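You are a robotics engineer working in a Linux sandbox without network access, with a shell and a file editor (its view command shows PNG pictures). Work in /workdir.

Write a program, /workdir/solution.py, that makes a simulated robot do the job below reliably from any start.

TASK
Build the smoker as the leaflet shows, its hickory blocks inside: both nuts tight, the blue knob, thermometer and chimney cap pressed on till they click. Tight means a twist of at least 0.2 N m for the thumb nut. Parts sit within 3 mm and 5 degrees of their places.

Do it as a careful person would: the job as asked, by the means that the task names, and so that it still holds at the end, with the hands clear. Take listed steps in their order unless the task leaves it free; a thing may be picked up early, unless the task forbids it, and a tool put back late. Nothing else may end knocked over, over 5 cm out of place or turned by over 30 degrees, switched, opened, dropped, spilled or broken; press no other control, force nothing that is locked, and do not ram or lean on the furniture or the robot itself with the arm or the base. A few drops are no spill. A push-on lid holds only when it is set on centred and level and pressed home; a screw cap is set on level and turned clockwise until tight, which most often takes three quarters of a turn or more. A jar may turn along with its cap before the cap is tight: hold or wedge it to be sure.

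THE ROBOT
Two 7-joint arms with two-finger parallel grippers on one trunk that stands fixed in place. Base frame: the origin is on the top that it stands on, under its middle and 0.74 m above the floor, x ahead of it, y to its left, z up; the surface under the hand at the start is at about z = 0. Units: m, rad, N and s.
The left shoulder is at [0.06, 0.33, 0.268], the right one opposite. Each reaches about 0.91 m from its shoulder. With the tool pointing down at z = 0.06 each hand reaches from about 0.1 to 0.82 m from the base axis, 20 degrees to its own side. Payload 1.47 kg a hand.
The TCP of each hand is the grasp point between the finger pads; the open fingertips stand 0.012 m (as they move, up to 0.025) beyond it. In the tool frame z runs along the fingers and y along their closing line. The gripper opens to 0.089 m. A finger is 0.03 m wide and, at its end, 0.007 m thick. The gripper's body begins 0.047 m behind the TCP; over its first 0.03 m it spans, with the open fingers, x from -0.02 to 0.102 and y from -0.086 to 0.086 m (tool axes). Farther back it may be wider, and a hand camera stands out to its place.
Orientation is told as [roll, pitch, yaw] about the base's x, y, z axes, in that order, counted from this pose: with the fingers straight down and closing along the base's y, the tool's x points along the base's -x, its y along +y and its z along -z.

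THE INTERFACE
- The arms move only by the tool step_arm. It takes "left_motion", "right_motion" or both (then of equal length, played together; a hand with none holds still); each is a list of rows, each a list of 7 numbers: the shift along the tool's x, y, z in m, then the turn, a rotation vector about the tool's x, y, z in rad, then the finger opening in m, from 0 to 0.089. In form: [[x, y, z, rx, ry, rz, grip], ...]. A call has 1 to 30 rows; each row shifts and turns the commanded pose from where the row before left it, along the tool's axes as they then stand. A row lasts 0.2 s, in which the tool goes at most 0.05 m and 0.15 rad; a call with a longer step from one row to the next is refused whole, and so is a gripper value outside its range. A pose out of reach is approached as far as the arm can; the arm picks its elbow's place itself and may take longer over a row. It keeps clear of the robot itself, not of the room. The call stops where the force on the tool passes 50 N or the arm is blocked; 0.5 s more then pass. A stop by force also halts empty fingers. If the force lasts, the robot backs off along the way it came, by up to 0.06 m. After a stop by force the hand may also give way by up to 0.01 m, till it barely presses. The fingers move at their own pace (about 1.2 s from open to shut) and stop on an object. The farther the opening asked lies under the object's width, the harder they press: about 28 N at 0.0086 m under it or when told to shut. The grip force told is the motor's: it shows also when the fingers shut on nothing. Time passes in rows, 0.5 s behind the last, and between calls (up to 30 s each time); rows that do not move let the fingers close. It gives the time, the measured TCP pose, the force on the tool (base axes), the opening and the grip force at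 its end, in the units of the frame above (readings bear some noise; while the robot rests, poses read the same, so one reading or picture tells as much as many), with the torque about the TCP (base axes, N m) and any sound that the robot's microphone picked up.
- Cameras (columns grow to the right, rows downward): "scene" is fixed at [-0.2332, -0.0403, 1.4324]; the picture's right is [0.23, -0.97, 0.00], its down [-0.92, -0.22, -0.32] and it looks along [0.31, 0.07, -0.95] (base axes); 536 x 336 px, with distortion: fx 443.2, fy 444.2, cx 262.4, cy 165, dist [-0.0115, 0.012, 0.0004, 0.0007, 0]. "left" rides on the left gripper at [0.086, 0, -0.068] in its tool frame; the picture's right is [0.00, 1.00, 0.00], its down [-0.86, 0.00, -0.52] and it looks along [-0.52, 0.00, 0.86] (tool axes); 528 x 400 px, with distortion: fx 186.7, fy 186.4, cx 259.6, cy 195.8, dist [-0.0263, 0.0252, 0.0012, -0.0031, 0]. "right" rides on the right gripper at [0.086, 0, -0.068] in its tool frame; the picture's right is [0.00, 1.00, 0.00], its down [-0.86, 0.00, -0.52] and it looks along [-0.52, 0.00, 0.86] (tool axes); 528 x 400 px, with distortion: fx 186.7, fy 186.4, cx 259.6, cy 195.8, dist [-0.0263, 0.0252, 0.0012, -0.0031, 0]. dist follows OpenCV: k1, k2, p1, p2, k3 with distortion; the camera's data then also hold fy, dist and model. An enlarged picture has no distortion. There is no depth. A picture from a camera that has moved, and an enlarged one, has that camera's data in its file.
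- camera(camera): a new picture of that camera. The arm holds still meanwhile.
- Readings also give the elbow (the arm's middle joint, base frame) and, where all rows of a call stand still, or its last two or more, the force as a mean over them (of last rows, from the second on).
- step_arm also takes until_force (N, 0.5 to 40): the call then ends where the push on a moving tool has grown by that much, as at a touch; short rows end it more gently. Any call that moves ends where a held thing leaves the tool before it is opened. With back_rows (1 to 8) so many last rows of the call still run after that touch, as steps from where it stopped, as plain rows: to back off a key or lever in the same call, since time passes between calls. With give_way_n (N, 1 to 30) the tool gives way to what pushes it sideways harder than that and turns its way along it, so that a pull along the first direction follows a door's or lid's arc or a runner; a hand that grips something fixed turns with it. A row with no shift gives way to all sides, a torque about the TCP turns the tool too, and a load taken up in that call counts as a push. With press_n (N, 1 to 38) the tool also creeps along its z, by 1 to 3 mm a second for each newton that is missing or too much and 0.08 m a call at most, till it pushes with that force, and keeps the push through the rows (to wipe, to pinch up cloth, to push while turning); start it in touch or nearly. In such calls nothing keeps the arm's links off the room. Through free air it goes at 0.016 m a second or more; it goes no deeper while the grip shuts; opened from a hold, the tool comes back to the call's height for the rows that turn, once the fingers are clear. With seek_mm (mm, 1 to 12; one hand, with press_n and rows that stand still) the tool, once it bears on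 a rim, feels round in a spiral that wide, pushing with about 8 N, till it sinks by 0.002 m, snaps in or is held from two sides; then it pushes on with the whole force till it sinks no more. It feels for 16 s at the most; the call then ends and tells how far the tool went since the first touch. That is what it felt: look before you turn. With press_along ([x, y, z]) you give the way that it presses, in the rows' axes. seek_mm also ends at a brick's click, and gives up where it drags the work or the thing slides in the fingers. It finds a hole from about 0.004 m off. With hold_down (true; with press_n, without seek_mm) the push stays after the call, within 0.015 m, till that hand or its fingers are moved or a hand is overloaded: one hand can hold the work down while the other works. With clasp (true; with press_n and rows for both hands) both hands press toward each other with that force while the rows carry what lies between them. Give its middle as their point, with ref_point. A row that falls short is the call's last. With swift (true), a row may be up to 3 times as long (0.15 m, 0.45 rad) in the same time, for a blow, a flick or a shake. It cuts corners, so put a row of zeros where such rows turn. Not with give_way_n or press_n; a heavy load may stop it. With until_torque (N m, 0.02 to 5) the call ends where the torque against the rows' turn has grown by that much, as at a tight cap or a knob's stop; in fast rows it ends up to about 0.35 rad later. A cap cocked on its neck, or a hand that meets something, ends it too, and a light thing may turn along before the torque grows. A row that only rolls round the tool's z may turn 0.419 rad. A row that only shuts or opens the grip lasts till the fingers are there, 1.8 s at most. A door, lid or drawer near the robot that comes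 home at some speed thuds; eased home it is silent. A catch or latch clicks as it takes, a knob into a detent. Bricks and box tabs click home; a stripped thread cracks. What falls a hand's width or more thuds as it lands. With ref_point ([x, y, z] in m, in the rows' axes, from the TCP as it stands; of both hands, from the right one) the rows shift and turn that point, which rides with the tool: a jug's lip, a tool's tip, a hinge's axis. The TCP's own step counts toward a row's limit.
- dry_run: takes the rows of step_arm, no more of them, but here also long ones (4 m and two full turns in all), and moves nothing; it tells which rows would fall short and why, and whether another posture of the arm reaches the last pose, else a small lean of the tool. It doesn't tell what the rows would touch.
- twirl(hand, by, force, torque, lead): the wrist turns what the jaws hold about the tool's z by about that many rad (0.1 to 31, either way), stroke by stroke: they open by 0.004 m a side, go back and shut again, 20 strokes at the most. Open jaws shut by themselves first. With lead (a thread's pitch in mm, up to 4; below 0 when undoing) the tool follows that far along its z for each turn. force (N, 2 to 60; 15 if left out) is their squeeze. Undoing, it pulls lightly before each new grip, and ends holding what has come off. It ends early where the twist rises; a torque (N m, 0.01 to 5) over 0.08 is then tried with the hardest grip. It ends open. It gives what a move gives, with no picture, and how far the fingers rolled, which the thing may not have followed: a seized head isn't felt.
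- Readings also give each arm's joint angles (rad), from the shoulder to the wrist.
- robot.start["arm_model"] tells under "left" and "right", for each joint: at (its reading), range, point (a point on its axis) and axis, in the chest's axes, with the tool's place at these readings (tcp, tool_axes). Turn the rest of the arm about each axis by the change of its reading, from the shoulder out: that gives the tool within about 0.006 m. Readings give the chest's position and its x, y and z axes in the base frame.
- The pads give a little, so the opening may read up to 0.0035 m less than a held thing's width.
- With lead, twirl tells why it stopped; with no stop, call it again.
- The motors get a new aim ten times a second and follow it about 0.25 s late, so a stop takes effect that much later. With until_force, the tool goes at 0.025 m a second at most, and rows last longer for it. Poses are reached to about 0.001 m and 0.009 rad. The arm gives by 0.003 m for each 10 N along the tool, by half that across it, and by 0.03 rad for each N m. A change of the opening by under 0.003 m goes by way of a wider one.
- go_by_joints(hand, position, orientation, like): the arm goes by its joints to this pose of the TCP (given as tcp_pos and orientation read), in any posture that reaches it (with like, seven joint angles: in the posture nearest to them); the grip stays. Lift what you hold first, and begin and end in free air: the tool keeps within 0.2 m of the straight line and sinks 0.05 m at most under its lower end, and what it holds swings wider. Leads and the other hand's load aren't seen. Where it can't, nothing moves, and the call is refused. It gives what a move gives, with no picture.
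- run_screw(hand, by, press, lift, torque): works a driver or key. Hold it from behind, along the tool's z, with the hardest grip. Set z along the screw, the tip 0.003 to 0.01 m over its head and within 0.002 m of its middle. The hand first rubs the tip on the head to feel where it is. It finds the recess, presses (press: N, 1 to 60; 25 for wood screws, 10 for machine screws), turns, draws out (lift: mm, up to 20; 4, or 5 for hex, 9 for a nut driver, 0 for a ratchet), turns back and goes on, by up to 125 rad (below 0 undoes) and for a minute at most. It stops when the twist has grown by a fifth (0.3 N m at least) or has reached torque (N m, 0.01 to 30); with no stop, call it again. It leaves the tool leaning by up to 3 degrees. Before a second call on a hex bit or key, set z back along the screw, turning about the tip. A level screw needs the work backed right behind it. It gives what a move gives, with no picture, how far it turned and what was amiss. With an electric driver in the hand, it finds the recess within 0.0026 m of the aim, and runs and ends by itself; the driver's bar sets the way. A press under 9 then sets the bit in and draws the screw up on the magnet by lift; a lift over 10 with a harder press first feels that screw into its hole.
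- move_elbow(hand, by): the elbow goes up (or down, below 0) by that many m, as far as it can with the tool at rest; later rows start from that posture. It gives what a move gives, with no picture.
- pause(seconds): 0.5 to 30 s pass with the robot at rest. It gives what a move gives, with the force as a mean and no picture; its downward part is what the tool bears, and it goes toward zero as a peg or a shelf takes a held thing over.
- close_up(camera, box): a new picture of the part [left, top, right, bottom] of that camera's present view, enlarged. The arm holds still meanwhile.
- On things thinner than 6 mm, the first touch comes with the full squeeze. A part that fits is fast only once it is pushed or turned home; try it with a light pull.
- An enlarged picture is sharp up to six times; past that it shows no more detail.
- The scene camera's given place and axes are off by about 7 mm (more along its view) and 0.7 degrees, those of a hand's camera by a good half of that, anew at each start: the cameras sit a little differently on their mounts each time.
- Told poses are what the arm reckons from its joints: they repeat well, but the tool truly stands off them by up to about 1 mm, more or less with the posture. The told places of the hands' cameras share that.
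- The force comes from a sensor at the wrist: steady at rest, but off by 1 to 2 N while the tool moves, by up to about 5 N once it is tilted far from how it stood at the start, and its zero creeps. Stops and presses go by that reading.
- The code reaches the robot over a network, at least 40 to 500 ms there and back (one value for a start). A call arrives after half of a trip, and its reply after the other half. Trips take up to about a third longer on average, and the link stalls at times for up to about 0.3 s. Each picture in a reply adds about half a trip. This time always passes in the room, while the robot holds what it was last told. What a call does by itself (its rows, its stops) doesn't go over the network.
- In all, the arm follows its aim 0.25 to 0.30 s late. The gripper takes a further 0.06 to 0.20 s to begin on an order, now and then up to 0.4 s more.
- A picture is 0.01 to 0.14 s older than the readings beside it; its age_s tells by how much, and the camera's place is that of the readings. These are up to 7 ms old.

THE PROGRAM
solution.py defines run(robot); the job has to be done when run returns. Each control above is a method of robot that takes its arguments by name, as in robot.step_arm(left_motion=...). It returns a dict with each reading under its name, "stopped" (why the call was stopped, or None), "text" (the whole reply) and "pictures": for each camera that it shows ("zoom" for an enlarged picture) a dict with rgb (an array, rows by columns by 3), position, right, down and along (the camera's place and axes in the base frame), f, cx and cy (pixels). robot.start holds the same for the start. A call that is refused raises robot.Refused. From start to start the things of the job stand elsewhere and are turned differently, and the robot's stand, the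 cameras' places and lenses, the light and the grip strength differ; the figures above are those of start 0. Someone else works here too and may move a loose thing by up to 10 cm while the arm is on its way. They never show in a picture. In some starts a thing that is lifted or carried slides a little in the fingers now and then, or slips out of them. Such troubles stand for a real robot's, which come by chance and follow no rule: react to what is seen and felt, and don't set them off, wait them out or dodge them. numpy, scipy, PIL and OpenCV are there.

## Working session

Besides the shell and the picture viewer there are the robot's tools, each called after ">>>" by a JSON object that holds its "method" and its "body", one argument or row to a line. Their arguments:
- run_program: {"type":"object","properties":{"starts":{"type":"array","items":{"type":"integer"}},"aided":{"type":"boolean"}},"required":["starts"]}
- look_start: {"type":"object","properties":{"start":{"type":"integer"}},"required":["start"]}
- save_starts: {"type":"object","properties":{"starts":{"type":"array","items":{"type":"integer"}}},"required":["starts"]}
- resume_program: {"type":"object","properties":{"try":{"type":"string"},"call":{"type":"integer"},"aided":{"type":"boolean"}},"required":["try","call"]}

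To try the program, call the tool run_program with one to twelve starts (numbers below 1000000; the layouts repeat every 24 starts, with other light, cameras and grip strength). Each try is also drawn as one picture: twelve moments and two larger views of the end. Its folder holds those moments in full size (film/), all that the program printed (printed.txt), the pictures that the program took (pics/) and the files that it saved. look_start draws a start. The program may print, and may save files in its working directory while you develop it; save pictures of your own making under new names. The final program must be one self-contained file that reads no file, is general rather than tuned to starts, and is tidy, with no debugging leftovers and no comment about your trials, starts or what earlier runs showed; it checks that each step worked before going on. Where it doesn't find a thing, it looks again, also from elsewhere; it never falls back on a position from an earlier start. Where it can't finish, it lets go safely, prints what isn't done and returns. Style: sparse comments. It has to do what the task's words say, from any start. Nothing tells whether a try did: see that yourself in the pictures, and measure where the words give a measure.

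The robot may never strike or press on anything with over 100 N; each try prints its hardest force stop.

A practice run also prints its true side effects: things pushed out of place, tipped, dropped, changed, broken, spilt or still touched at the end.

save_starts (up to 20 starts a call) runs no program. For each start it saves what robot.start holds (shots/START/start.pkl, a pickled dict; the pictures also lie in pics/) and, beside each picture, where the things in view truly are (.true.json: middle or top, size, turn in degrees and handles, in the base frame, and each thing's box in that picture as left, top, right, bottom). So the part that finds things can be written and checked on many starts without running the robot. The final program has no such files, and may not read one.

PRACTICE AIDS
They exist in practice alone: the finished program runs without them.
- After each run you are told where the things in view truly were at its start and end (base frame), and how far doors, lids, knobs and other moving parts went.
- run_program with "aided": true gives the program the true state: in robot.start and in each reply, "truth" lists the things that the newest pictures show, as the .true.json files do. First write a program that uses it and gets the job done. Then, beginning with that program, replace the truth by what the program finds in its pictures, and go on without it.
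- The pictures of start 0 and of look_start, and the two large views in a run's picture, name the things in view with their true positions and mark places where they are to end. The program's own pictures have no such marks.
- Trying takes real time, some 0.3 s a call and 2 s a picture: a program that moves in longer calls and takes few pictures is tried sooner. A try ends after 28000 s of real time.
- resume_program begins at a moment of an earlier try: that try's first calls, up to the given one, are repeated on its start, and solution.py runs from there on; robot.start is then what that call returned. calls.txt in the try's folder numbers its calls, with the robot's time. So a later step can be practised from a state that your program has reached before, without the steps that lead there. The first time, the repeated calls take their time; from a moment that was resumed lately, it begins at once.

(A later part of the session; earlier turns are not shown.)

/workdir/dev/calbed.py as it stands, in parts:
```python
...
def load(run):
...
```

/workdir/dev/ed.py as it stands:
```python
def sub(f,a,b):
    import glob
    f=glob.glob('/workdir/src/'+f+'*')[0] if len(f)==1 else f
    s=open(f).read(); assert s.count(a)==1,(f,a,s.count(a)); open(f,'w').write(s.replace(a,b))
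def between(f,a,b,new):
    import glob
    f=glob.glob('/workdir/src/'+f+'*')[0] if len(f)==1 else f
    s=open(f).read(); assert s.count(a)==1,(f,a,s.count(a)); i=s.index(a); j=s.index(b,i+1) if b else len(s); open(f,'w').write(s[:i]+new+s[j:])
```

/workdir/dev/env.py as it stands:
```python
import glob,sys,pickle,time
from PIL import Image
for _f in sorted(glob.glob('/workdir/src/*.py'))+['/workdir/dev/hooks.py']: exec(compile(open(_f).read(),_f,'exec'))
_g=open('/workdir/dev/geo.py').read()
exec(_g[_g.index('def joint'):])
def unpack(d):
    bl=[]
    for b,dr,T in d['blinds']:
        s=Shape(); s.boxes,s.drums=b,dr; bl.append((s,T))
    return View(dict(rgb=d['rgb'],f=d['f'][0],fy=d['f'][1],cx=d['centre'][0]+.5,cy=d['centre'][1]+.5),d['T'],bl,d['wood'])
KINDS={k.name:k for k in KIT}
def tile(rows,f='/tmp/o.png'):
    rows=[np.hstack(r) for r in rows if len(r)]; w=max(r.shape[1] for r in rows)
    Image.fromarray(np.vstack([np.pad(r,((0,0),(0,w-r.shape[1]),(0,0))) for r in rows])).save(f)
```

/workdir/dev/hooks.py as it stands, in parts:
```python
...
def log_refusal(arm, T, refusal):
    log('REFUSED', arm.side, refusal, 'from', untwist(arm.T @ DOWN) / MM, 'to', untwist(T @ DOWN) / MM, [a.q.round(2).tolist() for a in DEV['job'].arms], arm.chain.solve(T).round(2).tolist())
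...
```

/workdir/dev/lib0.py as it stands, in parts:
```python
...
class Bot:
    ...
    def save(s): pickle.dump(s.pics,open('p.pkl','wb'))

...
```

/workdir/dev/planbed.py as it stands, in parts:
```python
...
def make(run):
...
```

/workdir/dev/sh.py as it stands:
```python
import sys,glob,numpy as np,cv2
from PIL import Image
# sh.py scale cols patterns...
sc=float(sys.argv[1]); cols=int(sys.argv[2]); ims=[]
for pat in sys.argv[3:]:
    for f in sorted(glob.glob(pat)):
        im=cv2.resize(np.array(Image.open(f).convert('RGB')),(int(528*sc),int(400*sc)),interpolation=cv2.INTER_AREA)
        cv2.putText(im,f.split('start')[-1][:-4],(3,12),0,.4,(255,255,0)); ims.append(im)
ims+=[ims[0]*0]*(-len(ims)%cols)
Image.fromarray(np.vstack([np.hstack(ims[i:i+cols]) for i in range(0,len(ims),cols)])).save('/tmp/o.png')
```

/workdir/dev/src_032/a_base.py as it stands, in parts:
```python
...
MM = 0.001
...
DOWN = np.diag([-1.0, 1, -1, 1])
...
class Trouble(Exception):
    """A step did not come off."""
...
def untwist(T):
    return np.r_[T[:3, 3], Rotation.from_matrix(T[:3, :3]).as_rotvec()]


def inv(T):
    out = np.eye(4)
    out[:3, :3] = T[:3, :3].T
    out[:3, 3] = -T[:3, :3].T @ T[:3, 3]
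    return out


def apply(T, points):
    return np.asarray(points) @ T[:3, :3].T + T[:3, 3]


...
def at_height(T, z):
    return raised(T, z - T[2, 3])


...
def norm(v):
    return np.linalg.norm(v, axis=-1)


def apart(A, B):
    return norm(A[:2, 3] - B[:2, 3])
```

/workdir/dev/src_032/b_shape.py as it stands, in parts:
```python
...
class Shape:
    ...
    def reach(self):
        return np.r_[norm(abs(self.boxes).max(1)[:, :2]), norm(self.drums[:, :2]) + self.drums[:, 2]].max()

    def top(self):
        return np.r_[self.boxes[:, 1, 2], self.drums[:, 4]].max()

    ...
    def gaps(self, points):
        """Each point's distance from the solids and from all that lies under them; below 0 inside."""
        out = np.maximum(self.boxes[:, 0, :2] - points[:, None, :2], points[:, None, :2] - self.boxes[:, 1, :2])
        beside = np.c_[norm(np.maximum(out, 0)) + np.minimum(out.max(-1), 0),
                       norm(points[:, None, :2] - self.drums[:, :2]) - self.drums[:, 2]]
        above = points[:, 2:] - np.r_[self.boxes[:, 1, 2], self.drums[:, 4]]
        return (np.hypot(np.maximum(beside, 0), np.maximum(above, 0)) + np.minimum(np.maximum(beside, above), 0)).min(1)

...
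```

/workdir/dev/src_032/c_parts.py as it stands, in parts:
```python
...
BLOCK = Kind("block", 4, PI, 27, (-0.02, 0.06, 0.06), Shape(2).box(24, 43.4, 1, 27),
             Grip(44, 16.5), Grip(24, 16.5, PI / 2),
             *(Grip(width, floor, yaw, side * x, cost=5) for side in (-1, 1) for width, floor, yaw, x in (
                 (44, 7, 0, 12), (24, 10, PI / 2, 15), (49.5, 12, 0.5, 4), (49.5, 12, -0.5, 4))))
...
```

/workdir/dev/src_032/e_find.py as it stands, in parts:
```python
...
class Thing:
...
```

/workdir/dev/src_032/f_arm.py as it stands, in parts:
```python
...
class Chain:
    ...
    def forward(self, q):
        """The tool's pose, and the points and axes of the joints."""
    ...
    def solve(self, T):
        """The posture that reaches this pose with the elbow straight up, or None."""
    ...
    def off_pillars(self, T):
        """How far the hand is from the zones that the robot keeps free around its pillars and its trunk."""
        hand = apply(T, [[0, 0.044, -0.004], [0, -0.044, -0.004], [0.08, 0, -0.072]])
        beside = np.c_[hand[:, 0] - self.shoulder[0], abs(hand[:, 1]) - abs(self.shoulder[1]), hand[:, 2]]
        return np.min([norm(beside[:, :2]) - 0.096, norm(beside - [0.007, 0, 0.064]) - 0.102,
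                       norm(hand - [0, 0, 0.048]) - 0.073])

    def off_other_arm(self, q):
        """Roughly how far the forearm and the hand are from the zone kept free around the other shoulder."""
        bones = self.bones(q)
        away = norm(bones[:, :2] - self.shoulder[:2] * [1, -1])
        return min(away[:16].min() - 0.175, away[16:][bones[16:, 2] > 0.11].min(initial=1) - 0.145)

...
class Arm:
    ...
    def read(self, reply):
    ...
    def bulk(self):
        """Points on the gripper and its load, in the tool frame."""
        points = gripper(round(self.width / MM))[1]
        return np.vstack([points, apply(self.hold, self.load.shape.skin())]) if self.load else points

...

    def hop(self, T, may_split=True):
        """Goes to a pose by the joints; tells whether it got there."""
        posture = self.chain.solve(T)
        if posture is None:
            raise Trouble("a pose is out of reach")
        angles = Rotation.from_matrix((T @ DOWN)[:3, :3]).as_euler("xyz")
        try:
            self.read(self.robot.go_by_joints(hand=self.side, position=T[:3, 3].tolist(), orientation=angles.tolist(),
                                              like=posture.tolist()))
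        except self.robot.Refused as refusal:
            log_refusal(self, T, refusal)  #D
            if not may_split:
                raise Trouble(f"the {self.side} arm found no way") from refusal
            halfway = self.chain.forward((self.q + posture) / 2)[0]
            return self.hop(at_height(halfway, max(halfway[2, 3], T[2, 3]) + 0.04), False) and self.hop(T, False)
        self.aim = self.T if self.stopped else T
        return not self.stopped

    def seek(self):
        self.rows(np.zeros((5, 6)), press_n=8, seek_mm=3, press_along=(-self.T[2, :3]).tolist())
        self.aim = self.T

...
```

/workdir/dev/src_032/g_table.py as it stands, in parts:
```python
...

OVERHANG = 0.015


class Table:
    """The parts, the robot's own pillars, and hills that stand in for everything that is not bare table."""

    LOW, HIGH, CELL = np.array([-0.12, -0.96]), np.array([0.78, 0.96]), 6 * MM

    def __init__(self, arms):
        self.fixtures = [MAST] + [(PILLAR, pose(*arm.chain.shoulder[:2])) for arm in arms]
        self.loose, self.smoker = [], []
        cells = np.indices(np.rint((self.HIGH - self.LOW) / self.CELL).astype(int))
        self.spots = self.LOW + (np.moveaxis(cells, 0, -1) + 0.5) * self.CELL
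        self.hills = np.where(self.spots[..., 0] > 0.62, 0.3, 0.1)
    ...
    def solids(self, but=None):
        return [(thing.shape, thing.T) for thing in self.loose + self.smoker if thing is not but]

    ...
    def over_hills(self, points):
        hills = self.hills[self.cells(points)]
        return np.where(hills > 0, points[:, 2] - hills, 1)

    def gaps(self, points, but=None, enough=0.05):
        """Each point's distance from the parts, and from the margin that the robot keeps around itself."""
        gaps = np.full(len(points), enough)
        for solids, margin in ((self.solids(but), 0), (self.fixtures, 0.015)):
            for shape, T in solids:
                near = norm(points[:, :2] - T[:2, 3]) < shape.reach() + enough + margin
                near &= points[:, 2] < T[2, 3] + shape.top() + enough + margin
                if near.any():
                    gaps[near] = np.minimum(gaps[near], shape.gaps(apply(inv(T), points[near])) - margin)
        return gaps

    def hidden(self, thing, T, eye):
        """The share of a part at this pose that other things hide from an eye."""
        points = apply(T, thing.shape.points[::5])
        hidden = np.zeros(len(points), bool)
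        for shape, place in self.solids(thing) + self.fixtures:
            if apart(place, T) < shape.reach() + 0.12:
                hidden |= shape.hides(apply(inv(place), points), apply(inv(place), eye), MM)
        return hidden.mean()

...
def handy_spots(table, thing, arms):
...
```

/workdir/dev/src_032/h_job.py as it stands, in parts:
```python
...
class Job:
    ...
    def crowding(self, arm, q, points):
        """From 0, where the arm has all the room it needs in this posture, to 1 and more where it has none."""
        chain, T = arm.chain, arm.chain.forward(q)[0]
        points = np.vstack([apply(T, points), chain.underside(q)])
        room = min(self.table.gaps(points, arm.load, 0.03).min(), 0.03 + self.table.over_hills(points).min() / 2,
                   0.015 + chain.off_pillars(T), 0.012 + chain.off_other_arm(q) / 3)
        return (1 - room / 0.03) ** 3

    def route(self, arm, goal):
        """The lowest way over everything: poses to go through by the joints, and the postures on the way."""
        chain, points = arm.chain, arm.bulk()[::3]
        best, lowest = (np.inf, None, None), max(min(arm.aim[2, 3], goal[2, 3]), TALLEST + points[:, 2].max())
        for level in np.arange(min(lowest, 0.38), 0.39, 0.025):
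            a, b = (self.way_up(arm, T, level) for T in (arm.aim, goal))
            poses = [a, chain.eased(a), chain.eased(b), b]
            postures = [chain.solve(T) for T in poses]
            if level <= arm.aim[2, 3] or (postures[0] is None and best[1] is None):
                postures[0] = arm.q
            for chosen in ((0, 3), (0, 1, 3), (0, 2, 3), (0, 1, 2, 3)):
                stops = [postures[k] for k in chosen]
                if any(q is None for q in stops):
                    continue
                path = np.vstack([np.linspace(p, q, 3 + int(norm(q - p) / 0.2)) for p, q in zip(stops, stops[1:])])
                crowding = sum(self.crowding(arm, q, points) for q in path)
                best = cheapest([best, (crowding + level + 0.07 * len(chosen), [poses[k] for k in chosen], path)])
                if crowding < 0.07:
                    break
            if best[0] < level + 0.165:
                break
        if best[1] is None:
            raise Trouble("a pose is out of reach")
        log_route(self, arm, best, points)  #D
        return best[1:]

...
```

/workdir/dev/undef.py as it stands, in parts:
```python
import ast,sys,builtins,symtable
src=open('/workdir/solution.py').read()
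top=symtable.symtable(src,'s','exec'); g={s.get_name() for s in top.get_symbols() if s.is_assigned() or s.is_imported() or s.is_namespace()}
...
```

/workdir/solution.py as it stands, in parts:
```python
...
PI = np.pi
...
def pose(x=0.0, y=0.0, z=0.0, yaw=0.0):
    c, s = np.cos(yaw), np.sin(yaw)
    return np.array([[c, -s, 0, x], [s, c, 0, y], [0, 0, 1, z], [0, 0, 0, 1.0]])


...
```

```bash
cd /workdir && sed -n 368,392p runs/032_start161/calls.txt | tr '\n' ';'; ls runs/032_start161/pics | grep -E "^3(7|8)" | tr '\n' ' '; cat > /tmp/r161.py <<'E'
exec(open('/workdir/dev/env.py').read())
R='runs/032_start161/'
for n in ('fit086_measure_bar','fit087_measure_nut'):
    d=pickle.load(open(R+n+'.pkl','rb'))
    for a in d['arms']: print(n,a[0],(untwist(a[1]@DOWN)/MM).round(0),a[2])
E
python3 /tmp/r161.py; cat dev/planbed.py | head -40; python3 dev/sh.py 1 3 runs/032_start161/fit086*.jpg runs/032_start161/fit090*.jpg runs/032_start161/film/06*
```

```text
368 654.3 s close_up;369 654.8 s close_up;370 656.0 s step_arm;371 661.3 s step_arm;372 662.8 s step_arm;373 664.2 s step_arm;374 664.4 s close_up;375 668.8 s go_by_joints;376 672.4 s go_by_joints;377 673.9 s step_arm;378 675.2 s step_arm;379 675.4 s close_up;380 675.8 s dry_run;381 677.1 s step_arm;382 679.7 s step_arm;383 681.2 s step_arm;384 681.4 s close_up;385 682.9 s step_arm;386 686.8 s step_arm;387 688.8 s go_by_joints;388 690.5 s go_by_joints;389 692.2 s step_arm;390 692.4 s close_up;391 692.8 s close_up;392 694.7 s step_arm;371_zoom.json 371_zoom.png 376_zoom.json 376_zoom.png 382_zoom.json 382_zoom.png 383_zoom.json 383_zoom.png 386_zoom.json 386_zoom.png fit086_measure_bar right [ 266. -613.  320.    4.    1. 2197.] 0.0281
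fit086_measure_bar left [ 241.  -25.  242.  145. -133. 1621.] 0.0318
fit087_measure_nut right [  120.   120.    99.    -2.     1. -1834.] 0.0359
fit087_measure_nut left [ 460.  329.  320.    0.    6. 3140.] 0.0318
exec(open('/workdir/dev/env.py').read())
def log(*a): print('     ',*[np.round(x,1) if isinstance(x,np.ndarray) else round(x,2) if isinstance(x,float) else x for x in a])
def make(run):
    first=pickle.load(open('/workdir/runs/%s/first.pkl'%run,'rb')); s=pickle.load(open('/workdir/runs/%s/state00.pkl'%run,'rb'))
    job=Job.__new__(Job); job.arms=[]
    for side in ('right','left'):
        a=Arm.__new__(Arm); a.side=side; a.outward=1 if side=='left' else -1; a.chain=Chain(first['arm_model'][side],pose(z=0.268)); a.setbacks=[]; a.load=None; a.width=0.05; a.calibrated=True
        a.aim=pose(0.46,0.33*a.outward,0.32,PI)@DOWN; a.q=a.chain.solve(a.aim); job.arms.append(a)
    t=job.table=Table(job.arms); t.loose=[Thing(KINDS[n],T) for n,T in s['loose']]; t.smoker=[Thing(KINDS[n],T) for n,T in s['smoker']]
    if 1: t.map_out([unpack(d) for d in pickle.load(open('/workdir/runs/%s/survey.pkl'%run,'rb'))])
    else: t.hills,t.elbow_room=s['hills'],s['room']
    return job
def go(job,a,T):
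    job.route(a,T); a.aim=T; a.q=a.chain.solve(T)
if __name__=='__main__':
  for run in sys.argv[1:]:
    job=make(run); t=job.table; print('==',run,int(run.split('start')[1])%24); t0=time.time()
    for step in STEPS:
        base=next(x for x in t.smoker if x.kind is step.base)
        for k in range(4):
            th=job.next_part(step.kind,base)
            try: c,direct=plan(t,job.arms,th,base.T@step.seat,step.fastening=='thread')
            except Trouble as e: print('  FAIL',e,th.T[:2,3]); break
            a=c.arm; s1,s2=c.strain(t,th,c.source),c.strain(t,th,c.target); pil=a.chain.off_pillars(c.source@c.tool)
            if s1>5 or s2>7 or not direct or c.grip.cost or abs(c.lean)>0.6 or pil<0.008: print('  ',th.kind.name,th.T[:2,3].round(3).tolist(),a.side,'lean',round(np.degrees(c.lean)),'gc',c.grip.cost,'direct' if direct else 'RELAY',round(s1,1),round(s2,1),'pillar',round(pil/MM),'' if direct else (c.target[:2,3]-[0,t.smoker[0].T[1,3]]))
            try:
                a.width=c.grip.width; go(job,a,backed(c.source@c.tool,0.07)); a.load=th; a.hold=inv(c.tool); S=c.source@c.tool; a.aim=job.way_up(a,S,S[2,3]+0.03); a.q=a.chain.solve(a.aim); apart(a.aim,S)>0.001 and print("      aslant",th.kind.name,(a.aim-S)[:2,3]/MM,round(a.chain.off_pillars(a.aim)/MM))
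                go(job,a,job.over(a,c.target)); a.load=None; a.aim=raised(c.target@c.tool,0.07); a.q=a.chain.solve(a.aim) if a.chain.solve(a.aim) is not None else a.q
            except Exception as e: print('  ROUTE',th.kind.name,repr(e)); a.load=None
            th.T=c.target
            if direct: break
        th.T=base.T@step.seat; t.loose.remove(th); t.smoker.append(th)
    print('   %.0f s'%(time.time()-t0),flush=True)
```

View /tmp/o.png

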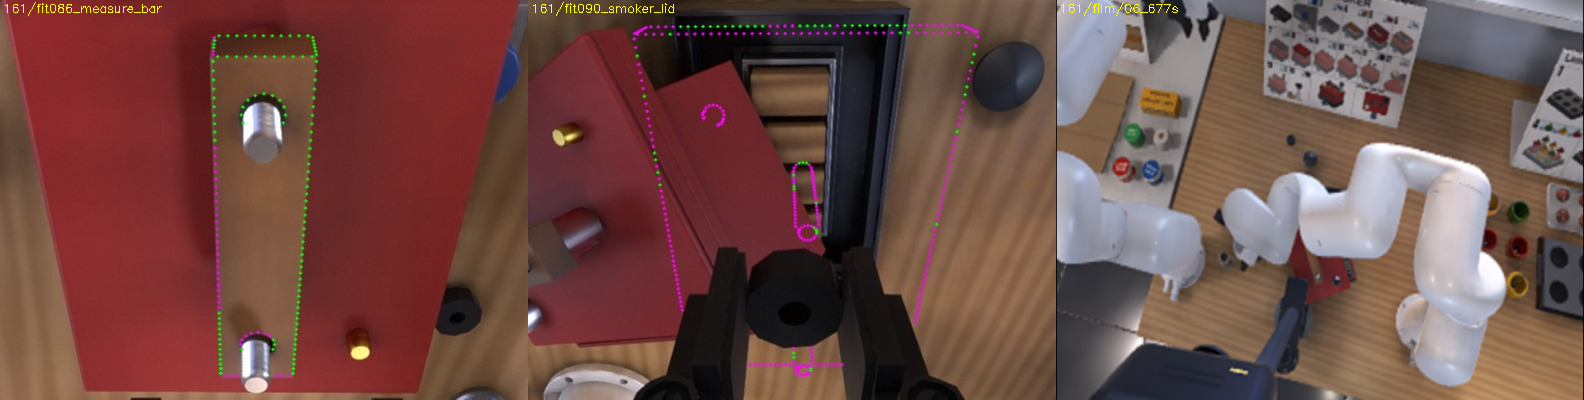

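```bash
cd /workdir && cat > /tmp/r161.py <<'E'
__name__='x'
exec(open('/workdir/dev/planbed.py').read())
run='032_start161'
job=make(run); t=job.table
s=pickle.load(open('runs/%s/state14.pkl'%run,'rb'))
t.loose=[Thing(KINDS[n],T) for n,T in s['loose']]; t.smoker=[Thing(KINDS[n],T) for n,T in s['smoker']]
d0=pickle.load(open('runs/%s/fit086_measure_bar.pkl'%run,'rb')); d1=pickle.load(open('runs/%s/fit087_measure_nut.pkl'%run,'rb'))
for k in (1,0):
    a=job.arms[k]; a.aim=d0['arms'][k][1]; a.width=d0['arms'][k][2]; a.q=a.chain.solve(a.aim)
    poses,path=job.route(a,d1['arms'][k][1])
    print(a.side,[(untwist(p@DOWN)/MM).round(0) for p in poses]); print(path[0].round(2),path[-1].round(2))
    A,B=poses[0][:3,3],poses[-1][:3,3]
    for q in path:
        T=a.chain.forward(q)[0]; p=T[:3,3]; u=np.clip((p-A)@(B-A)/norm(B-A)**2,0,1)
        print((p/MM).round(0),'dev %.0f'%(norm(p-A-u*(B-A))/MM),'gap %.0f'%(t.gaps(apply(T,a.bulk()),None,0.1).min()/MM))
E
python3 /tmp/r161.py; grep -h REFUSED runs/0[23]*/log.txt | cut -d']' -f2- | cut -c1-200 | sort | uniq -c | sort -rn | head -5
```

```text
left [array([ 241.,  -25.,  242.,  145., -133., 1621.]), array([ 460.,  329.,  320.,    0.,    6., 3140.])]
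[ 1.13 -0.12  0.    2.1  -0.06  1.32 -0.36] [-0.   -0.27  0.    2.06  0.    1.35 -0.  ]
[241. -25. 242.] dev 0 gap 51
[288.   3. 251.] dev 26 gap 63
[331.  36. 261.] dev 45 gap 96
[370.  76. 271.] dev 56 gap 100
[402. 120. 281.] dev 60 gap 100
[427. 169. 290.] dev 56 gap 100
[446. 221. 300.] dev 45 gap 100
[457. 274. 310.] dev 26 gap 100
[460. 329. 320.] dev 0 gap 100
right [array([ 266., -613.,  320.,    4.,    1., 2197.]), array([  129.,    89.,   180.,    -2.,     1., -1834.])]
[-0.94 -0.44  0.    2.2  -0.    1.38  0.  ] [ 1.41 -0.09  0.    2.29  0.    0.95  0.1 ]
[ 266. -613.  320.] dev 0 gap 100
[ 316. -580.  311.] dev 55 gap 100
[ 360. -538.  302.] dev 107 gap 100
[ 396. -488.  293.] dev 152 gap 100
[ 424. -431.  283.] dev 190 gap 100
[ 442. -370.  273.] dev 219 gap 100
[ 449. -305.  263.] dev 239 gap 100
[ 444. -239.  253.] dev 247 gap 100
[ 429. -174.  243.] dev 244 gap 100
[ 401. -112.  233.] dev 229 gap 100
[364. -55. 222.] dev 203 gap 83
[316.  -5. 212.] dev 166 gap 51
[260.  37. 201.] dev 119 gap 16
[197.  68. 191.] dev 63 gap 28
[129.  89. 180.] dev 0 gap 43
      1  REFUSED right it found no way there; nothing moved from [ 74.1  54.  120.1  13.6 647.9 -45.7] to [   78.5    71.4   120.3  -840.6  -234.3 -2504.5] [[1.11, 0.04, 0.11, 2.39, 0.72, 1.06, -2.34], [-0.8,
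      1  REFUSED right it found no way there; nothing moved from [ 460.  -330.2  320.2   -3.1   -7.9 3141.2] to [  170.8   145.5   149.6     0.      0.  -1047.2] [[0.0, -0.27, -0.0, 2.06, 0.0, 1.35, -0.0], [-
      1  REFUSED right it found no way there; nothing moved from [ 396.6  -28.   281.6    2.6   -0.7 2620. ] to [ 111.1  152.2  154.7    0.     0.  2094.4] [[0.68, -0.09, 0.05, 1.98, 0.0, 1.25, 1.25], [0.0, -
      1  REFUSED right it found no way there; nothing moved from [ 317.4   65.9  252.7   -7.3  -57.4 2272.2] to [  101.1   154.5   104.7     7.2   -30.6 -2879.1] [[0.53, -0.05, 0.45, 2.03, 0.02, 1.11, 1.84], 
      1  REFUSED right it found no way there; nothing moved from [ 304.5 -122.9  117.7   -1.4 -548.     1.4] to [  316.8   -66.5   117.5   969.7   266.1 -2457.7] [[0.84, -0.5, -0.01, 2.97, -0.98, 0.49, -1.48]
```

```bash
cd /workdir && cat >> /tmp/r161.py <<'E'
T=poses[-1]; print(repr(T[:3,3].tolist()), Rotation.from_matrix((T @ DOWN)[:3, :3]).as_euler("xyz").tolist(), a.chain.solve(T).tolist())
open('solution.py','w').write('''
def show(r):
    print(r['time_s'], r['right_tcp_pos'], r['right_joint angles'], r['stopped'], [l for l in r['text'].split('\\n') if not l.startswith(('left','right','chest','time','head pan'))])
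def lid(r):
    print([t for t in r['truth'] if 'lid' in str(t)][:1] if isinstance(r['truth'], list) else [[t for t in v if 'smoker lid' in str(t)] for v in r['truth'].values()])
def run(robot):
    show(robot.start); lid(robot.camera(camera='scene'))
    show(robot.go_by_joints(hand='right', position=%r, orientation=%r, like=%r))
    lid(robot.camera(camera='scene')); lid(robot.camera(camera='right'))
'''%(T[:3,3].tolist(), Rotation.from_matrix((T @ DOWN)[:3, :3]).as_euler("xyz").tolist(), a.chain.solve(T).tolist()))
E
python3 /tmp/r161.py | tail -1
```

```text
[0.12922601667639222, 0.0886408111416403, 0.1802717477313466] [-0.001875355721053129, -0.0010600914184180077, -1.8343125954747777] [1.4057272050145395, -0.09179315297690696, 0.0, 2.287593329604199, 0.0025708792705412473, 0.9465147178646127, 0.0971392410046299]
```

>>> {"method": "resume_program", "body": {
  "try": "032_start161",
  "call": 375,
  "aided": true
}}

```text
start 161: the program ran to its end; ended at 673 s after 4 calls; force stops 0; side effects: none; picture: runs/033_start161/film.png
truly, at the start (base frame, m): smoker firebox middle [0.218, -0.021, 0.024], turned -87.0 degrees; wood pan middle [0.38, -0.115, 0.009], turned -90.0 degrees; hickory block middle [0.309, -0.186, 0.014], turned -25.0 degrees; hickory block middle [0.09, -0.224, 0.014], turned -39.0 degrees; hickory block middle [0.306, 0.14, 0.014], turned -88.0 degrees; hickory block middle [0.445, 0.034, 0.014], turned 168.0 degrees; smoker body middle [0.439, -0.33, 0.035], turned 153.0 degrees; drip pan middle [0.452, -0.13, 0.015], turned -90.0 degrees; half grate middle [0.467, 0.333, 0.012], turned 95.0 degrees; half grate middle [0.42, 0.2, 0.012], turned -107.0 degrees; smoker lid middle [0.252, 0.275, 0.033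], turned -87.0 degrees; handle spacer middle [0.055, 0.15, 0.01], turned -138.0 degrees; handle spacer middle [0.195, -0.164, 0.01], turned 15.0 degrees; wooden handle bar middle [0.258, -0.295, 0.006], turned 173.0 degrees; chimney pipe middle [0.082, 0.206, 0.028], turned 101.0 degrees; thumb nut middle [0.413, 0.104, 0.008], turned -134.0 degrees
truly, at the end (base frame, m): smoker firebox middle [0.218, -0.021, 0.024], turned -87.0 degrees; wood pan middle [0.241, -0.019, 0.023], turned -87.0 degrees; hickory block middle [0.24, -0.005, 0.032], turned -87.0 degrees; hickory block middle [0.239, 0.026, 0.032], turned -87.0 degrees; hickory block middle [0.241, -0.034, 0.032], turned -87.0 degrees; smoker body middle [0.244, -0.019, 0.079], turned 93.0 degrees; drip pan middle [0.242, -0.018, 0.076], turned -86.0 degrees; half grate middle [0.244, -0.062, 0.106], turned 93.0 degrees; half grate middle [0.241, 0.022, 0.106], turned -87.0 degrees; smoker lid middle [0.241, -0.02, 0.139], turned -87.0 degrees; handle spacer middle [0.244, -0.055, 0.136], turned 6.0 degrees; handle spacer middle [0.239, 0.015, 0.136], turned 29.0 degrees; wooden handle bar middle [0.24, -0.021, 0.152], turned 94.0 degrees; chimney pipe middle [0.082, 0.206, 0.028], turned 101.0 degrees; thumb nut middle [0.413, 0.104, 0.008], turned -134.0 degrees; thumb nut middle [0.12, 0.12, 0.008], turned 80.0 degrees
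668.8 [0.266, -0.6129, 0.3197] [-0.96, -0.436, 0.016, 2.199, 0.005, 1.382, -0.003] None []
[{'name': 'smoker lid', 'centre': [0.241, -0.021, 0.136], 'size': [0.18, 0.125, 0.065], 'yaw': -87.0, 'tilt': 0, 'foot_top_z': [0.103, 0.168]}]
672.7 [0.1293, 0.0888, 0.1797] [1.337, -0.087, 0.068, 2.283, 0.012, 0.951, 0.086] None []
[{'name': 'smoker lid', 'centre': [0.241, -0.02, 0.139], 'size': [0.18, 0.125, 0.065], 'yaw': -87.0, 'tilt': 4, 'foot_top_z': [0.103, 0.175]}]
[{'name': 'smoker lid', 'centre': [0.241, -0.02, 0.139], 'size': [0.18, 0.125, 0.065], 'yaw': -87.0, 'tilt': 4, 'foot_top_z': [0.103, 0.175]}]
```

```bash
cd /workdir && cat >> /tmp/r161.py <<'E'
def call(q):
    T=a.chain.forward(q)[0]
    return "show(robot.go_by_joints(hand='right', position=%r, orientation=%r, like=%r))"%(T[:3,3].tolist(), Rotation.from_matrix((T @ DOWN)[:3, :3]).as_euler("xyz").tolist(), q.tolist())
src=open('solution.py').read().split('def run')[0]
q0,q1=path[0],path[-1]
lines=["show(robot.start)",call((q0+q1)/2),call(q1),"lid(robot.camera(camera='scene'))"]
up=a.chain.solve(pose(0.2,0.0,0.3,-1.8)@DOWN); lines.append(call(a.chain.solve(pose(0.16,0.07,0.26,-1.8)@DOWN))); lines.append(call(up))
base=a.chain.solve(pose(0.46,-0.33,0.32,PI)@DOWN)
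for b in (1.1,0.6,1.1,0.1,1.1,-0.4,1.1,-0.9,1.1,-1.2,1.1,-1.5,1.1):
    q=base.copy(); q[0]=b; lines.append(call(q))
open('solution.py','w').write(src+'def run(robot):\n'+''.join('    '+l+'\n' for l in lines))
print(min(t.gaps(apply(a.chain.forward(q)[0],a.bulk()),None,0.1).min() for q in np.linspace(q0,q1,200))/MM)
E
python3 /tmp/r161.py | tail -1
```

```text
12.120539021400152
```

>>> {"method": "resume_program", "body": {
  "try": "032_start161",
  "call": 375,
  "aided": true
}}

```text
start 161: the program ran to its end; ended at 712 s after 18 calls; force stops 0; side effects: none; picture: runs/034_start161/film.png
truly, at the start (base frame, m): smoker firebox middle [0.218, -0.021, 0.024], turned -87.0 degrees; wood pan middle [0.38, -0.115, 0.009], turned -90.0 degrees; hickory block middle [0.309, -0.186, 0.014], turned -25.0 degrees; hickory block middle [0.09, -0.224, 0.014], turned -39.0 degrees; hickory block middle [0.306, 0.14, 0.014], turned -88.0 degrees; hickory block middle [0.445, 0.034, 0.014], turned 168.0 degrees; smoker body middle [0.439, -0.33, 0.035], turned 153.0 degrees; drip pan middle [0.452, -0.13, 0.015], turned -90.0 degrees; half grate middle [0.467, 0.333, 0.012], turned 95.0 degrees; half grate middle [0.42, 0.2, 0.012], turned -107.0 degrees; smoker lid middle [0.252, 0.275, 0.033], turned -87.0 degrees; handle spacer middle [0.055, 0.15, 0.01], turned -138.0 degrees; handle spacer middle [0.195, -0.164, 0.01], turned 15.0 degrees; wooden handle bar middle [0.258, -0.295, 0.006], turned 173.0 degrees; chimney pipe middle [0.082, 0.206, 0.028], turned 101.0 degrees; thumb nut middle [0.413, 0.104, 0.008], turned -134.0 degrees
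truly, at the end (base frame, m): smoker firebox middle [0.218, -0.021, 0.024], turned -87.0 degrees; smoker body middle [0.241, -0.021, 0.075], turned 93.0 degrees; smoker lid middle [0.241, -0.021, 0.136], turned -87.0 degrees; handle spacer middle [0.243, -0.056, 0.132], turned -5.0 degrees; wooden handle bar middle [0.241, -0.022, 0.148], turned 93.0 degrees; chimney pipe middle [0.082, 0.206, 0.028], turned 101.0 degrees; thumb nut middle [0.413, 0.104, 0.008], turned -134.0 degrees; thumb nut middle [0.12, 0.12, 0.008], turned 80.0 degrees; chimney cap middle [0.373, 0.036, 0.015], turned 10.0 degrees; dial thermometer middle [0.207, -0.391, 0.01], turned 110.0 degrees; air knob middle [0.152, -0.024, 0.03], turned -133.0 degrees; yellow wood chip box middle [0.423, 0.513, 0.02], turned -87.0 degrees; white twine spool middle [0.33, 0.472, 0.02], turned -90.0 degrees; blue salt tin middle [0.24, 0.472, 0.02], turned -105.0 degrees; green jelly jar middle [0.32, 0.557, 0.022], turned -90.0 degrees; leaflet middle [0.615, 0.007, 0.133], turned -91.0 degrees
668.8 [0.266, -0.6129, 0.3197] [-0.96, -0.436, 0.016, 2.199, 0.005, 1.382, -0.003] None []
671.1 [0.4453, -0.2381, 0.2532] [0.223, -0.257, 0.009, 2.234, 0.003, 1.171, 0.051] None []
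673.4 [0.1295, 0.0885, 0.1797] [1.339, -0.091, 0.065, 2.286, 0.012, 0.948, 0.091] None []
[{'name': 'smoker lid', 'centre': [0.241, -0.021, 0.136], 'size': [0.18, 0.125, 0.065], 'yaw': -87.0, 'tilt': 0, 'foot_top_z': [0.103, 0.168]}]
675.1 [0.1601, 0.0699, 0.2601] [1.29, -0.211, 0.031, 2.171, 0.01, 1.18, -0.024] None []
676.4 [0.2005, 0.0002, 0.3001] [1.162, -0.407, 0.003, 2.231, 0.005, 1.318, -0.176] None []
677.6 [0.2422, 0.0263, 0.3202] [1.098, -0.267, 0.0, 2.053, 0.003, 1.358, -0.005] None []
679.2 [0.3906, -0.1039, 0.3197] [0.59, -0.265, 0.007, 2.054, 0.003, 1.354, -0.003] None []
680.9 [0.2411, 0.0268, 0.3194] [1.105, -0.267, -0.003, 2.054, 0.002, 1.356, -0.002] None []
683.0 [0.4582, -0.2903, 0.3201] [0.096, -0.265, 0.003, 2.051, 0.0, 1.36, -0.002] None []
685.2 [0.2415, 0.0267, 0.3197] [1.105, -0.269, -0.005, 2.056, 0.002, 1.353, -0.002] None []
687.9 [0.4287, -0.4859, 0.3197] [-0.396, -0.269, -0.003, 2.058, 0.0, 1.351, 0.003] None []
690.5 [0.241, 0.0275, 0.3199] [1.108, -0.265, -0.005, 2.053, 0.0, 1.356, 0.002] None []
693.6 [0.3089, -0.6429, 0.3201] [-0.873, -0.265, -0.023, 2.051, -0.005, 1.36, 0.007] None []
696.8 [0.2415, 0.0266, 0.3204] [1.114, -0.265, -0.009, 2.051, -0.005, 1.36, 0.007] None []
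700.3 [0.2048, -0.7023, 0.3203] [-1.159, -0.267, -0.037, 2.053, -0.009, 1.36, 0.003] None []
703.7 [0.2411, 0.0266, 0.3196] [1.112, -0.267, -0.009, 2.054, -0.005, 1.356, 0.007] None []
707.7 [0.0885, -0.7281, 0.3202] [-1.457, -0.271, -0.038, 2.056, -0.007, 1.358, 0.007] None []
711.5 [0.2419, 0.0268, 0.3204] [1.112, -0.265, -0.01, 2.053, -0.005, 1.356, 0.005] None []
```

```bash
cd /workdir && cat > dev/routebed.py <<'E'
import sys
src=open('/workdir/dev/planbed.py').read()
head,tail=src.split("if __name__=='__main__':")
exec(head)
STAT=[]
def log(*a): pass
def go(job,a,T):
    t0=time.time(); poses,path=job.route(a,T); dt=time.time()-t0
    pts=a.bulk(); t=job.table; fx=t.fixtures; t.fixtures=[]
    fine=np.vstack([np.linspace(p,q,2+int(norm(q-p)/0.03),endpoint=False) for p,q in zip(path,path[1:])])
    g=min(t.gaps(apply(a.chain.forward(q)[0],pts),a.load,0.05).min() for q in fine); t.fixtures=fx
    STAT.append((g/MM,poses[0][2,3]/MM,poses[-1][2,3]/MM,len(poses),a.load is not None,dt,min(map(a.chain.off_other_arm,path))/MM))
    if g<0.018: realprint('   gap %.0f'%(g/MM),run,th.kind.name,a.side,a.load is not None,[(p[:3,3]/MM).round().tolist() for p in poses],flush=True)
    a.aim=T; a.q=a.chain.solve(T)
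realprint=print
def print(*a,**k):
    if 'ROUTE' in str(a) or 'FAIL' in str(a): realprint(*a)
exec("if 1:"+tail)
S=np.array(STAT); realprint('gap pct',np.percentile(S[:,0],[0,1,5,10,25,50]).round(1),'levels load',S[S[:,4]>0,1:3].mean(0).round(1),'stops',S[:,3].mean().round(2),'time',S[:,5].mean().round(2),'other<10',(S[:,6]<10).sum(),len(S))
E
A="032_start140 032_start142 032_start145 032_start147 032_start148 032_start150"; B="032_start159 032_start161 032_start162 032_start165 032_start167 031_start136"
export OMP_NUM_THREADS=1; (timeout 560 python3 dev/routebed.py $A > /tmp/a.txt 2>&1 &  timeout 560 python3 dev/routebed.py $B > /tmp/b.txt 2>&1; wait); cat /tmp/a.txt /tmp/b.txt
```

```text
   gap 15 032_start140 spacer right False [[269.0, -14.0, 212.0], [82.0, 72.0, 181.0]]
   gap 16 032_start140 spacer right True [[83.0, 62.0, 135.0], [273.0, 20.0, 221.0]]
   gap 15 032_start140 nut right True [[393.0, -117.0, 159.0], [273.0, 20.0, 217.0]]
   gap 17 032_start140 pipe left False [[237.0, 50.0, 224.0], [480.0, 132.0, 123.0]]
   gap 16 032_start142 nut right False [[309.0, 51.0, 221.0], [440.0, 73.0, 130.0]]
   gap 14 032_start142 thermometer left False [[306.0, -19.0, 252.0], [185.0, -127.0, 104.0]]
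   gap 10 032_start145 spacer left False [[263.0, 176.0, 214.0], [14.0, 186.0, 106.0]]
   gap 17 032_start145 nut left True [[453.0, 273.0, 134.0], [260.0, 141.0, 217.0]]
   gap 14 032_start147 thermometer left False [[249.0, 7.0, 252.0], [206.0, -204.0, 129.0]]
   gap 17 032_start147 cap right False [[284.0, -93.0, 245.0], [90.0, 51.0, 154.0]]
   gap 14 032_start148 spacer left True [[135.0, 230.0, 118.0], [317.0, 156.0, 225.0]]
   gap 15 032_start148 nut right False [[310.0, 125.0, 205.0], [440.0, 141.0, 205.0]]
   gap 15 032_start148 thermometer left True [[116.0, -34.0, 135.0], [274.0, 185.0, 212.0]]
   gap 16 032_start148 cap left False [[346.0, 61.0, 245.0], [502.0, 232.0, 104.0]]
   gap 13 032_start150 bar left False [[316.0, 282.0, 221.0], [240.0, 68.0, 106.0]]
gap pct [ 9.8 13.8 16.8 19.9 23.9 33.4] levels load [153.5 177.1] stops 2.06 time 0.17 other<10 2 242
   gap 17 032_start159 spacer right False [[319.0, -34.0, 221.0], [114.0, 17.0, 131.0]]
   gap 18 032_start159 spacer right True [[114.0, 17.0, 135.0], [320.0, -104.0, 221.0]]
   gap 17 032_start159 bar right False [[320.0, -104.0, 221.0], [382.0, -245.0, 156.0]]
   gap 13 032_start159 nut left False [[314.0, -69.0, 216.0], [169.0, 35.0, 130.0]]
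   gap 17 032_start159 nut left True [[169.0, 35.0, 159.0], [319.0, -34.0, 217.0]]
   gap 17 032_start159 nut left True [[537.0, 327.0, 109.0], [320.0, -104.0, 217.0]]
   gap 18 032_start159 thermometer left False [[320.0, -104.0, 252.0], [208.0, -212.0, 129.0]]
   gap 14 032_start161 nut left True [[413.0, 104.0, 134.0], [242.0, -55.0, 217.0]]
   gap 9 032_start161 cap right False [[196.0, 44.0, 226.0], [373.0, 36.0, 179.0]]
   gap 15 032_start162 thermometer left False [[310.0, 390.0, 252.0], [272.0, 260.0, 129.0]]
   gap 14 032_start165 block right False [[317.0, 335.0, 116.0], [575.0, 20.0, 110.0]]
   gap 16 032_start165 spacer left False [[320.0, 339.0, 214.0], [420.0, 343.0, 214.0], [181.0, 225.0, 131.0]]
   gap 17 032_start165 spacer left True [[164.0, 242.0, 142.0], [327.0, 376.0, 225.0]]
   gap 13 032_start167 spacer left False [[265.0, 175.0, 216.0], [376.0, 283.0, 156.0]]
Traceback (most recent call last):
  File "/workdir/src/f_arm.py", line 169, in hop
    self.read(self.robot.go_by_joints(hand=self.side, position=T[:3, 3].tolist(), orientation=angles.tolist(),
              ^^^^^^^^^^
AttributeError: 'Arm' object has no attribute 'robot'

During handling of the above exception, another exception occurred:

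Traceback (most recent call last):
  File "/workdir/dev/routebed.py", line 18, in <module>
    exec("if 1:"+tail)
    ~~~~^^^^^^^^^^^^^^
  File "<string>", line 7, in <module>
  File "/workdir/src/h_job.py", line 517, in next_part
    self.search_anew(aside, kind)
    ~~~~~~~~~~~~~~~~^^^^^^^^^^^^^
  File "/workdir/src/h_job.py", line 208, in search_anew
    views += self.glance(arm, self.by_the_kit(arm, stations) or stations[:3], 0.35)
             ~~~~~~~~~~~^^^^^^^^^^^^^^^^^^^^^^^^^^^^^^^^^^^^^^^^^^^^^^^^^^^^^^^^^^^
  File "/workdir/src/h_job.py", line 143, in glance
    if arm.chain.off_pillars(T) > 0.01 and self.reaches(arm, T):
                                           ~~~~~~~~~~~~^^^^^^^^
  File "/workdir/src/h_job.py", line 115, in reaches
    self.travel(arm, goal, ask)
    ~~~~~~~~~~~^^^^^^^^^^^^^^^^
  File "/workdir/src/h_job.py", line 103, in travel
    self.make_way(self.arms[arm is self.arms[0]], np.vstack([arm.chain.bones(q) for q in path[1:]]))
    ~~~~~~~~~~~~~^^^^^^^^^^^^^^^^^^^^^^^^^^^^^^^^^^^^^^^^^^^^^^^^^^^^^^^^^^^^^^^^^^^^^^^^^^^^^^^^^^^
  File "/workdir/src/h_job.py", line 94, in make_way
    if gain <= room(idle.q) or self.reaches(idle, T, ask=False):
                               ~~~~~~~~~~~~^^^^^^^^^^^^^^^^^^^^
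  File "/workdir/src/h_job.py", line 115, in reaches
    self.travel(arm, goal, ask)
    ~~~~~~~~~~~^^^^^^^^^^^^^^^^
  File "/workdir/src/h_job.py", line 105, in travel
    self.went(arm, arm.hop(T))
                   ~~~~~~~^^^
  File "/workdir/src/f_arm.py", line 171, in hop
    except self.robot.Refused as refusal:
           ^^^^^^^^^^
AttributeError: 'Arm' object has no attribute 'robot'
```

```bash
cd /workdir && python3 - <<'E'
exec(open('dev/ed.py').read())
between('h','''        room = min(self.table.gaps(points, arm.load, 0.03).min(), 0.03 + self''','''    def route''','''        room = min(0.03, 0.03 + self.table.over_hills(points).min() / 2, 0.015 + chain.off_pillars(T),
                   0.012 + chain.off_other_arm(q) / 3, gaps_to(self.table.fixtures, points, 0.045).min() - MARGIN)
        gap = gaps_to(self.table.solids(arm.load), points, 0.036).min()
        return 0.5 * (1 - room / 0.03) ** 3 + 2 * (1 - gap / 0.036) ** 3

''')
sub('h','3 + int(norm(q - p) / 0.2))','4 + int(norm(q - p) / 0.1))')
between('g','''        gaps = np.full(len(points), enough)
''','''    def hidden''','''        return np.minimum(gaps_to(self.solids(but), points, enough),
                          gaps_to(self.fixtures, points, enough + MARGIN) - MARGIN)

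''')
sub('g','''OVERHANG = 0.015
''','''OVERHANG = 0.015
MARGIN = 0.015


def gaps_to(solids, points, enough):
    gaps = np.full(len(points), enough)
    for shape, T in solids:
        near = norm(points[:, :2] - T[:2, 3]) < shape.reach() + enough
        near &= points[:, 2] < T[2, 3] + shape.top() + enough
        if near.any():
            gaps[near] = np.minimum(gaps[near], shape.gaps(apply(inv(T), points[near])))
    return gaps
''')
between('f','''    def hop(self, T, may_split=True):''','''    def seek''','''    def hop(self, T, may_lift=True):
        """Goes to a pose by the joints, in short swings so as to keep to their arc; tells whether it got there."""
        posture = self.chain.solve(T)
        if posture is None:
            raise Trouble("a pose is out of reach")
        halfway = self.chain.forward((self.q + posture) / 2)[0]
        if apart(halfway, (self.T + T) / 2) > 0.12 and self.chain.solve(halfway) is not None:
            if not self.hop(halfway, may_lift):
                return False
            halfway = self.chain.forward((self.q + posture) / 2)[0]
        angles = Rotation.from_matrix((T @ DOWN)[:3, :3]).as_euler("xyz")
        try:
            self.read(self.robot.go_by_joints(hand=self.side, position=T[:3, 3].tolist(), orientation=angles.tolist(),
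                                              like=posture.tolist()))
        except self.robot.Refused as refusal:
            log_refusal(self, T, refusal)  #D
            if not may_lift:
                raise Trouble(f"the {self.side} arm found no way") from refusal
            return self.hop(at_height(halfway, max(halfway[2, 3], T[2, 3]) + 0.04), False) and self.hop(T, False)
        self.aim = self.T if self.stopped else T
        return not self.stopped

''')
E
A="032_start140 032_start142 032_start145 032_start147 032_start148 032_start150"; B="032_start159 032_start161 032_start162 032_start165 032_start167"
export OMP_NUM_THREADS=1; (timeout 560 python3 dev/routebed.py $A > /tmp/a.txt 2>&1 &  timeout 560 python3 dev/routebed.py $B > /tmp/b.txt 2>&1; wait); cat /tmp/a.txt /tmp/b.txt; sed -i '/^T=poses/,$d' /tmp/r161.py; python3 /tmp/r161.py | grep -A40 ^right | grep -v "gap 100"
```

```text
gap pct [19.7 22.4 28.  29.4 33.9 38.1] levels load [186.4 187.3] stops 2.06 time 0.41 other<10 2 236
   gap 18 032_start159 thermometer left False [[320.0, -104.0, 252.0], [208.0, -212.0, 129.0]]
Traceback (most recent call last):
  File "/workdir/dev/routebed.py", line 18, in <module>
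    exec("if 1:"+tail)
    ~~~~^^^^^^^^^^^^^^
  File "<string>", line 10, in <module>
AttributeError: 'NoneType' object has no attribute 'arm'
right [array([ 266., -613.,  320.,    4.,    1., 2197.]), array([  135.,    69.,   230.,    -2.,     1., -1834.])]
[-0.94 -0.44  0.    2.2  -0.    1.38  0.  ] [ 1.38 -0.21  0.    2.26  0.    1.09  0.08]
[346. -59. 256.] dev 183 gap 97
[322. -33. 252.] dev 164 gap 81
[295.  -9. 248.] dev 143 gap 64
[266.  12. 245.] dev 119 gap 51
[236.  31. 241.] dev 92 gap 47
[203.  47. 238.] dev 63 gap 49
[170.  59. 234.] dev 32 gap 69
[135.  69. 230.] dev 0 gap 82
```

```bash
cd /workdir && python3 - <<'E'
exec(open('dev/ed.py').read())
sub('dev/planbed.py',"            a=c.arm; s1","            if not c: print('  FAIL no carry',run,th.kind.name,th.T[:2,3]); break\n            a=c.arm; s1")
sub('h','points, 0.036).min()','points, 0.032).min()')
sub('h','2 * (1 - gap / 0.036) ** 3','2.5 * (1 - gap / 0.032) ** 3')
E
A="032_start140 032_start142 032_start145 032_start147 032_start148 032_start150"; B="032_start159 032_start161 032_start162 032_start165 032_start167"
export OMP_NUM_THREADS=1; (timeout 560 python3 dev/routebed.py $A > /tmp/a.txt 2>&1 &  timeout 560 python3 dev/routebed.py $B > /tmp/b.txt 2>&1; wait); cat /tmp/a.txt /tmp/b.txt; dev/lg 032_start162 2 6 200 | grep -v "fit\|touch\|gripped"
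```

```text
   gap 16 032_start142 nut right False [[309.0, 51.0, 221.0], [440.0, 73.0, 130.0]]
   gap 13 032_start150 bar left False [[316.0, 282.0, 221.0], [240.0, 68.0, 106.0]]
gap pct [13.3 20.9 23.5 26.6 29.7 36.6] levels load [175.4 184.5] stops 2.05 time 0.37 other<10 2 236
   gap 18 032_start159 thermometer left False [[320.0, -104.0, 252.0], [208.0, -212.0, 129.0]]
  FAIL no carry 032_start162 block [0.07 0.44]
gap pct [17.8 19.6 23.9 26.9 30.9 36.6] levels load [181.8 186. ] stops 2.09 time 0.39 other<10 1 192
 STEP 2
 PLAN block [0.152, 0.303] left lean -30 w 0.044 direct 2.819 3.51
 TROUBLE the left arm was stopped: it fell short [] [162.6 301. 46.8]
 search thermometer 1.54 | rest | missing ['block']
 fallen 1.33 (151 303 14) 0 | 1.11 (151 303 12) 90 | 0.99 (143 305 14) 0 | 0.87 (166 300 12) 90 | 0.73 (157 293 22) 90 | 0.64 (159 307 22) 90
 CLOSE close015_block [152.3 303.2 11.9] tilt 1.68 sup 0.743 hue 0.004 1 [(2, 46), (2, 46), (92, 43), (92, 43), (3, 20), (2, 46), (88, 4), (81, 7), (90, 11), (93, 6), (92, -2), (87, 11), (88, -2), (89
 PLAN block [0.152, 0.303] right lean -30 w 0.044 RELAY 6.016 0.111
 DRY right hand would fall short: row 2 (row 2: the arm would meet the robot's body; short by 0.006 m and 0.0 rad; no clear posture reaches the last pose from here; it does with the tool turned by [0.
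 TROUBLE the right hand cannot take the block this way [] [193.3 294.5 105.5]
 PLAN block [0.152, 0.304] left lean -30 w 0.044 direct 10.878 3.51
 STEP 3
 PLAN block [0.279, 0.202] left lean 0 w 0.044 direct 0.832 3.049
 STEP 4
 PLAN block [0.067, 0.435] left lean -30 w 0.024 RELAY 1.086 0.045
 PLAN block [0.423, 0.363] left lean 0 w 0.044 direct 0.061 3.316
 STEP 5
 PLAN block [0.53, 0.169] left lean 0 w 0.044 direct 0.003 3.627
 STEP 6
```

```bash
cd /workdir && sed -e "s/    if g<0.018: realprint(/    if g<0.018: realprint([(round(t.gaps(apply(a.chain.forward(q)[0],pts),a.load,0.05).min()\/MM),round(t.gaps(apply(a.chain.forward(q)[0],pts[::3]),a.load,0.05).min()\/MM),round(job.crowding(a,q,pts[::3]),2)) for q in path],len(pts),/" dev/routebed.py > /tmp/rb.py; export OMP_NUM_THREADS=1; python3 /tmp/rb.py 032_start150 032_start142 & cat > /tmp/p162.py <<'E'
__name__='x'
exec(open('/workdir/dev/planbed.py').read())
run='032_start162'
job=make(run); t=job.table
for n in (2,3,4):
    s=pickle.load(open('runs/%s/state%02d.pkl'%(run,n),'rb'))
    t.loose=[Thing(KINDS[n],T) for n,T in s['loose']]; t.smoker=[Thing(KINDS[n],T) for n,T in s['smoker']]
    th=[x for x in t.loose if x.kind is BLOCK and x.T[0,3]<0.1][0]
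    print(n,np.round(handy_spots(t,th,job.arms[1:]),2).tolist(), t.bare.sum(), s['bare'].sum())
im=np.zeros((*t.bare.shape,3),np.uint8); im[...,0]=t.bare*255; im[...,1]=s['bare']*255; im[...,2]=(t.inland>0.075)*255
Image.fromarray(im[::-1,::-1]).resize((960,450),0).save('/tmp/o.png')
E
python3 /tmp/p162.py; wait
```

```text
2 [] 26124 26359
3 [] 26124 26362
4 [] 26124 26362
[(28, 28, np.float64(0.0)), (20, 29, np.float64(0.0)), (14, 25, np.float64(0.03)), (19, 28, np.float64(0.0)), (32, 36, np.float64(0.0)), (38, 40, np.float64(0.0)), (33, 43, np.float64(0.0)), (36, 48, np.float64(0.0)), (46, 50, np.float64(0.0)), (50, 50, np.float64(0.0)), (50, 50, np.float64(0.0)), (50, 50, np.float64(0.0)), (50, 50, np.float64(0.0)), (50, 50, np.float64(0.0)), (50, 50, np.float64(0.0)), (50, 50, np.float64(0.0))] 1626    gap 13 032_start150 bar left False [[316.0, 282.0, 221.0], [240.0, 68.0, 106.0]]
[(29, 29, np.float64(0.0)), (22, 28, np.float64(0.01)), (17, 29, np.float64(0.0)), (17, 30, np.float64(0.0)), (22, 32, np.float64(0.0)), (26, 37, np.float64(0.0)), (33, 35, np.float64(0.0)), (25, 31, np.float64(0.0)), (18, 27, np.float64(0.01)), (18, 29, np.float64(0.0)), (28, 33, np.float64(0.0)), (39, 42, np.float64(0.0))] 1602    gap 16 032_start142 nut right False [[309.0, 51.0, 221.0], [440.0, 73.0, 130.0]]
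gap pct [13.3 15.3 22.1 27.  29.5 36.9] levels load [175.2 183.5] stops 2.02 time 0.32 other<10 0 80
```

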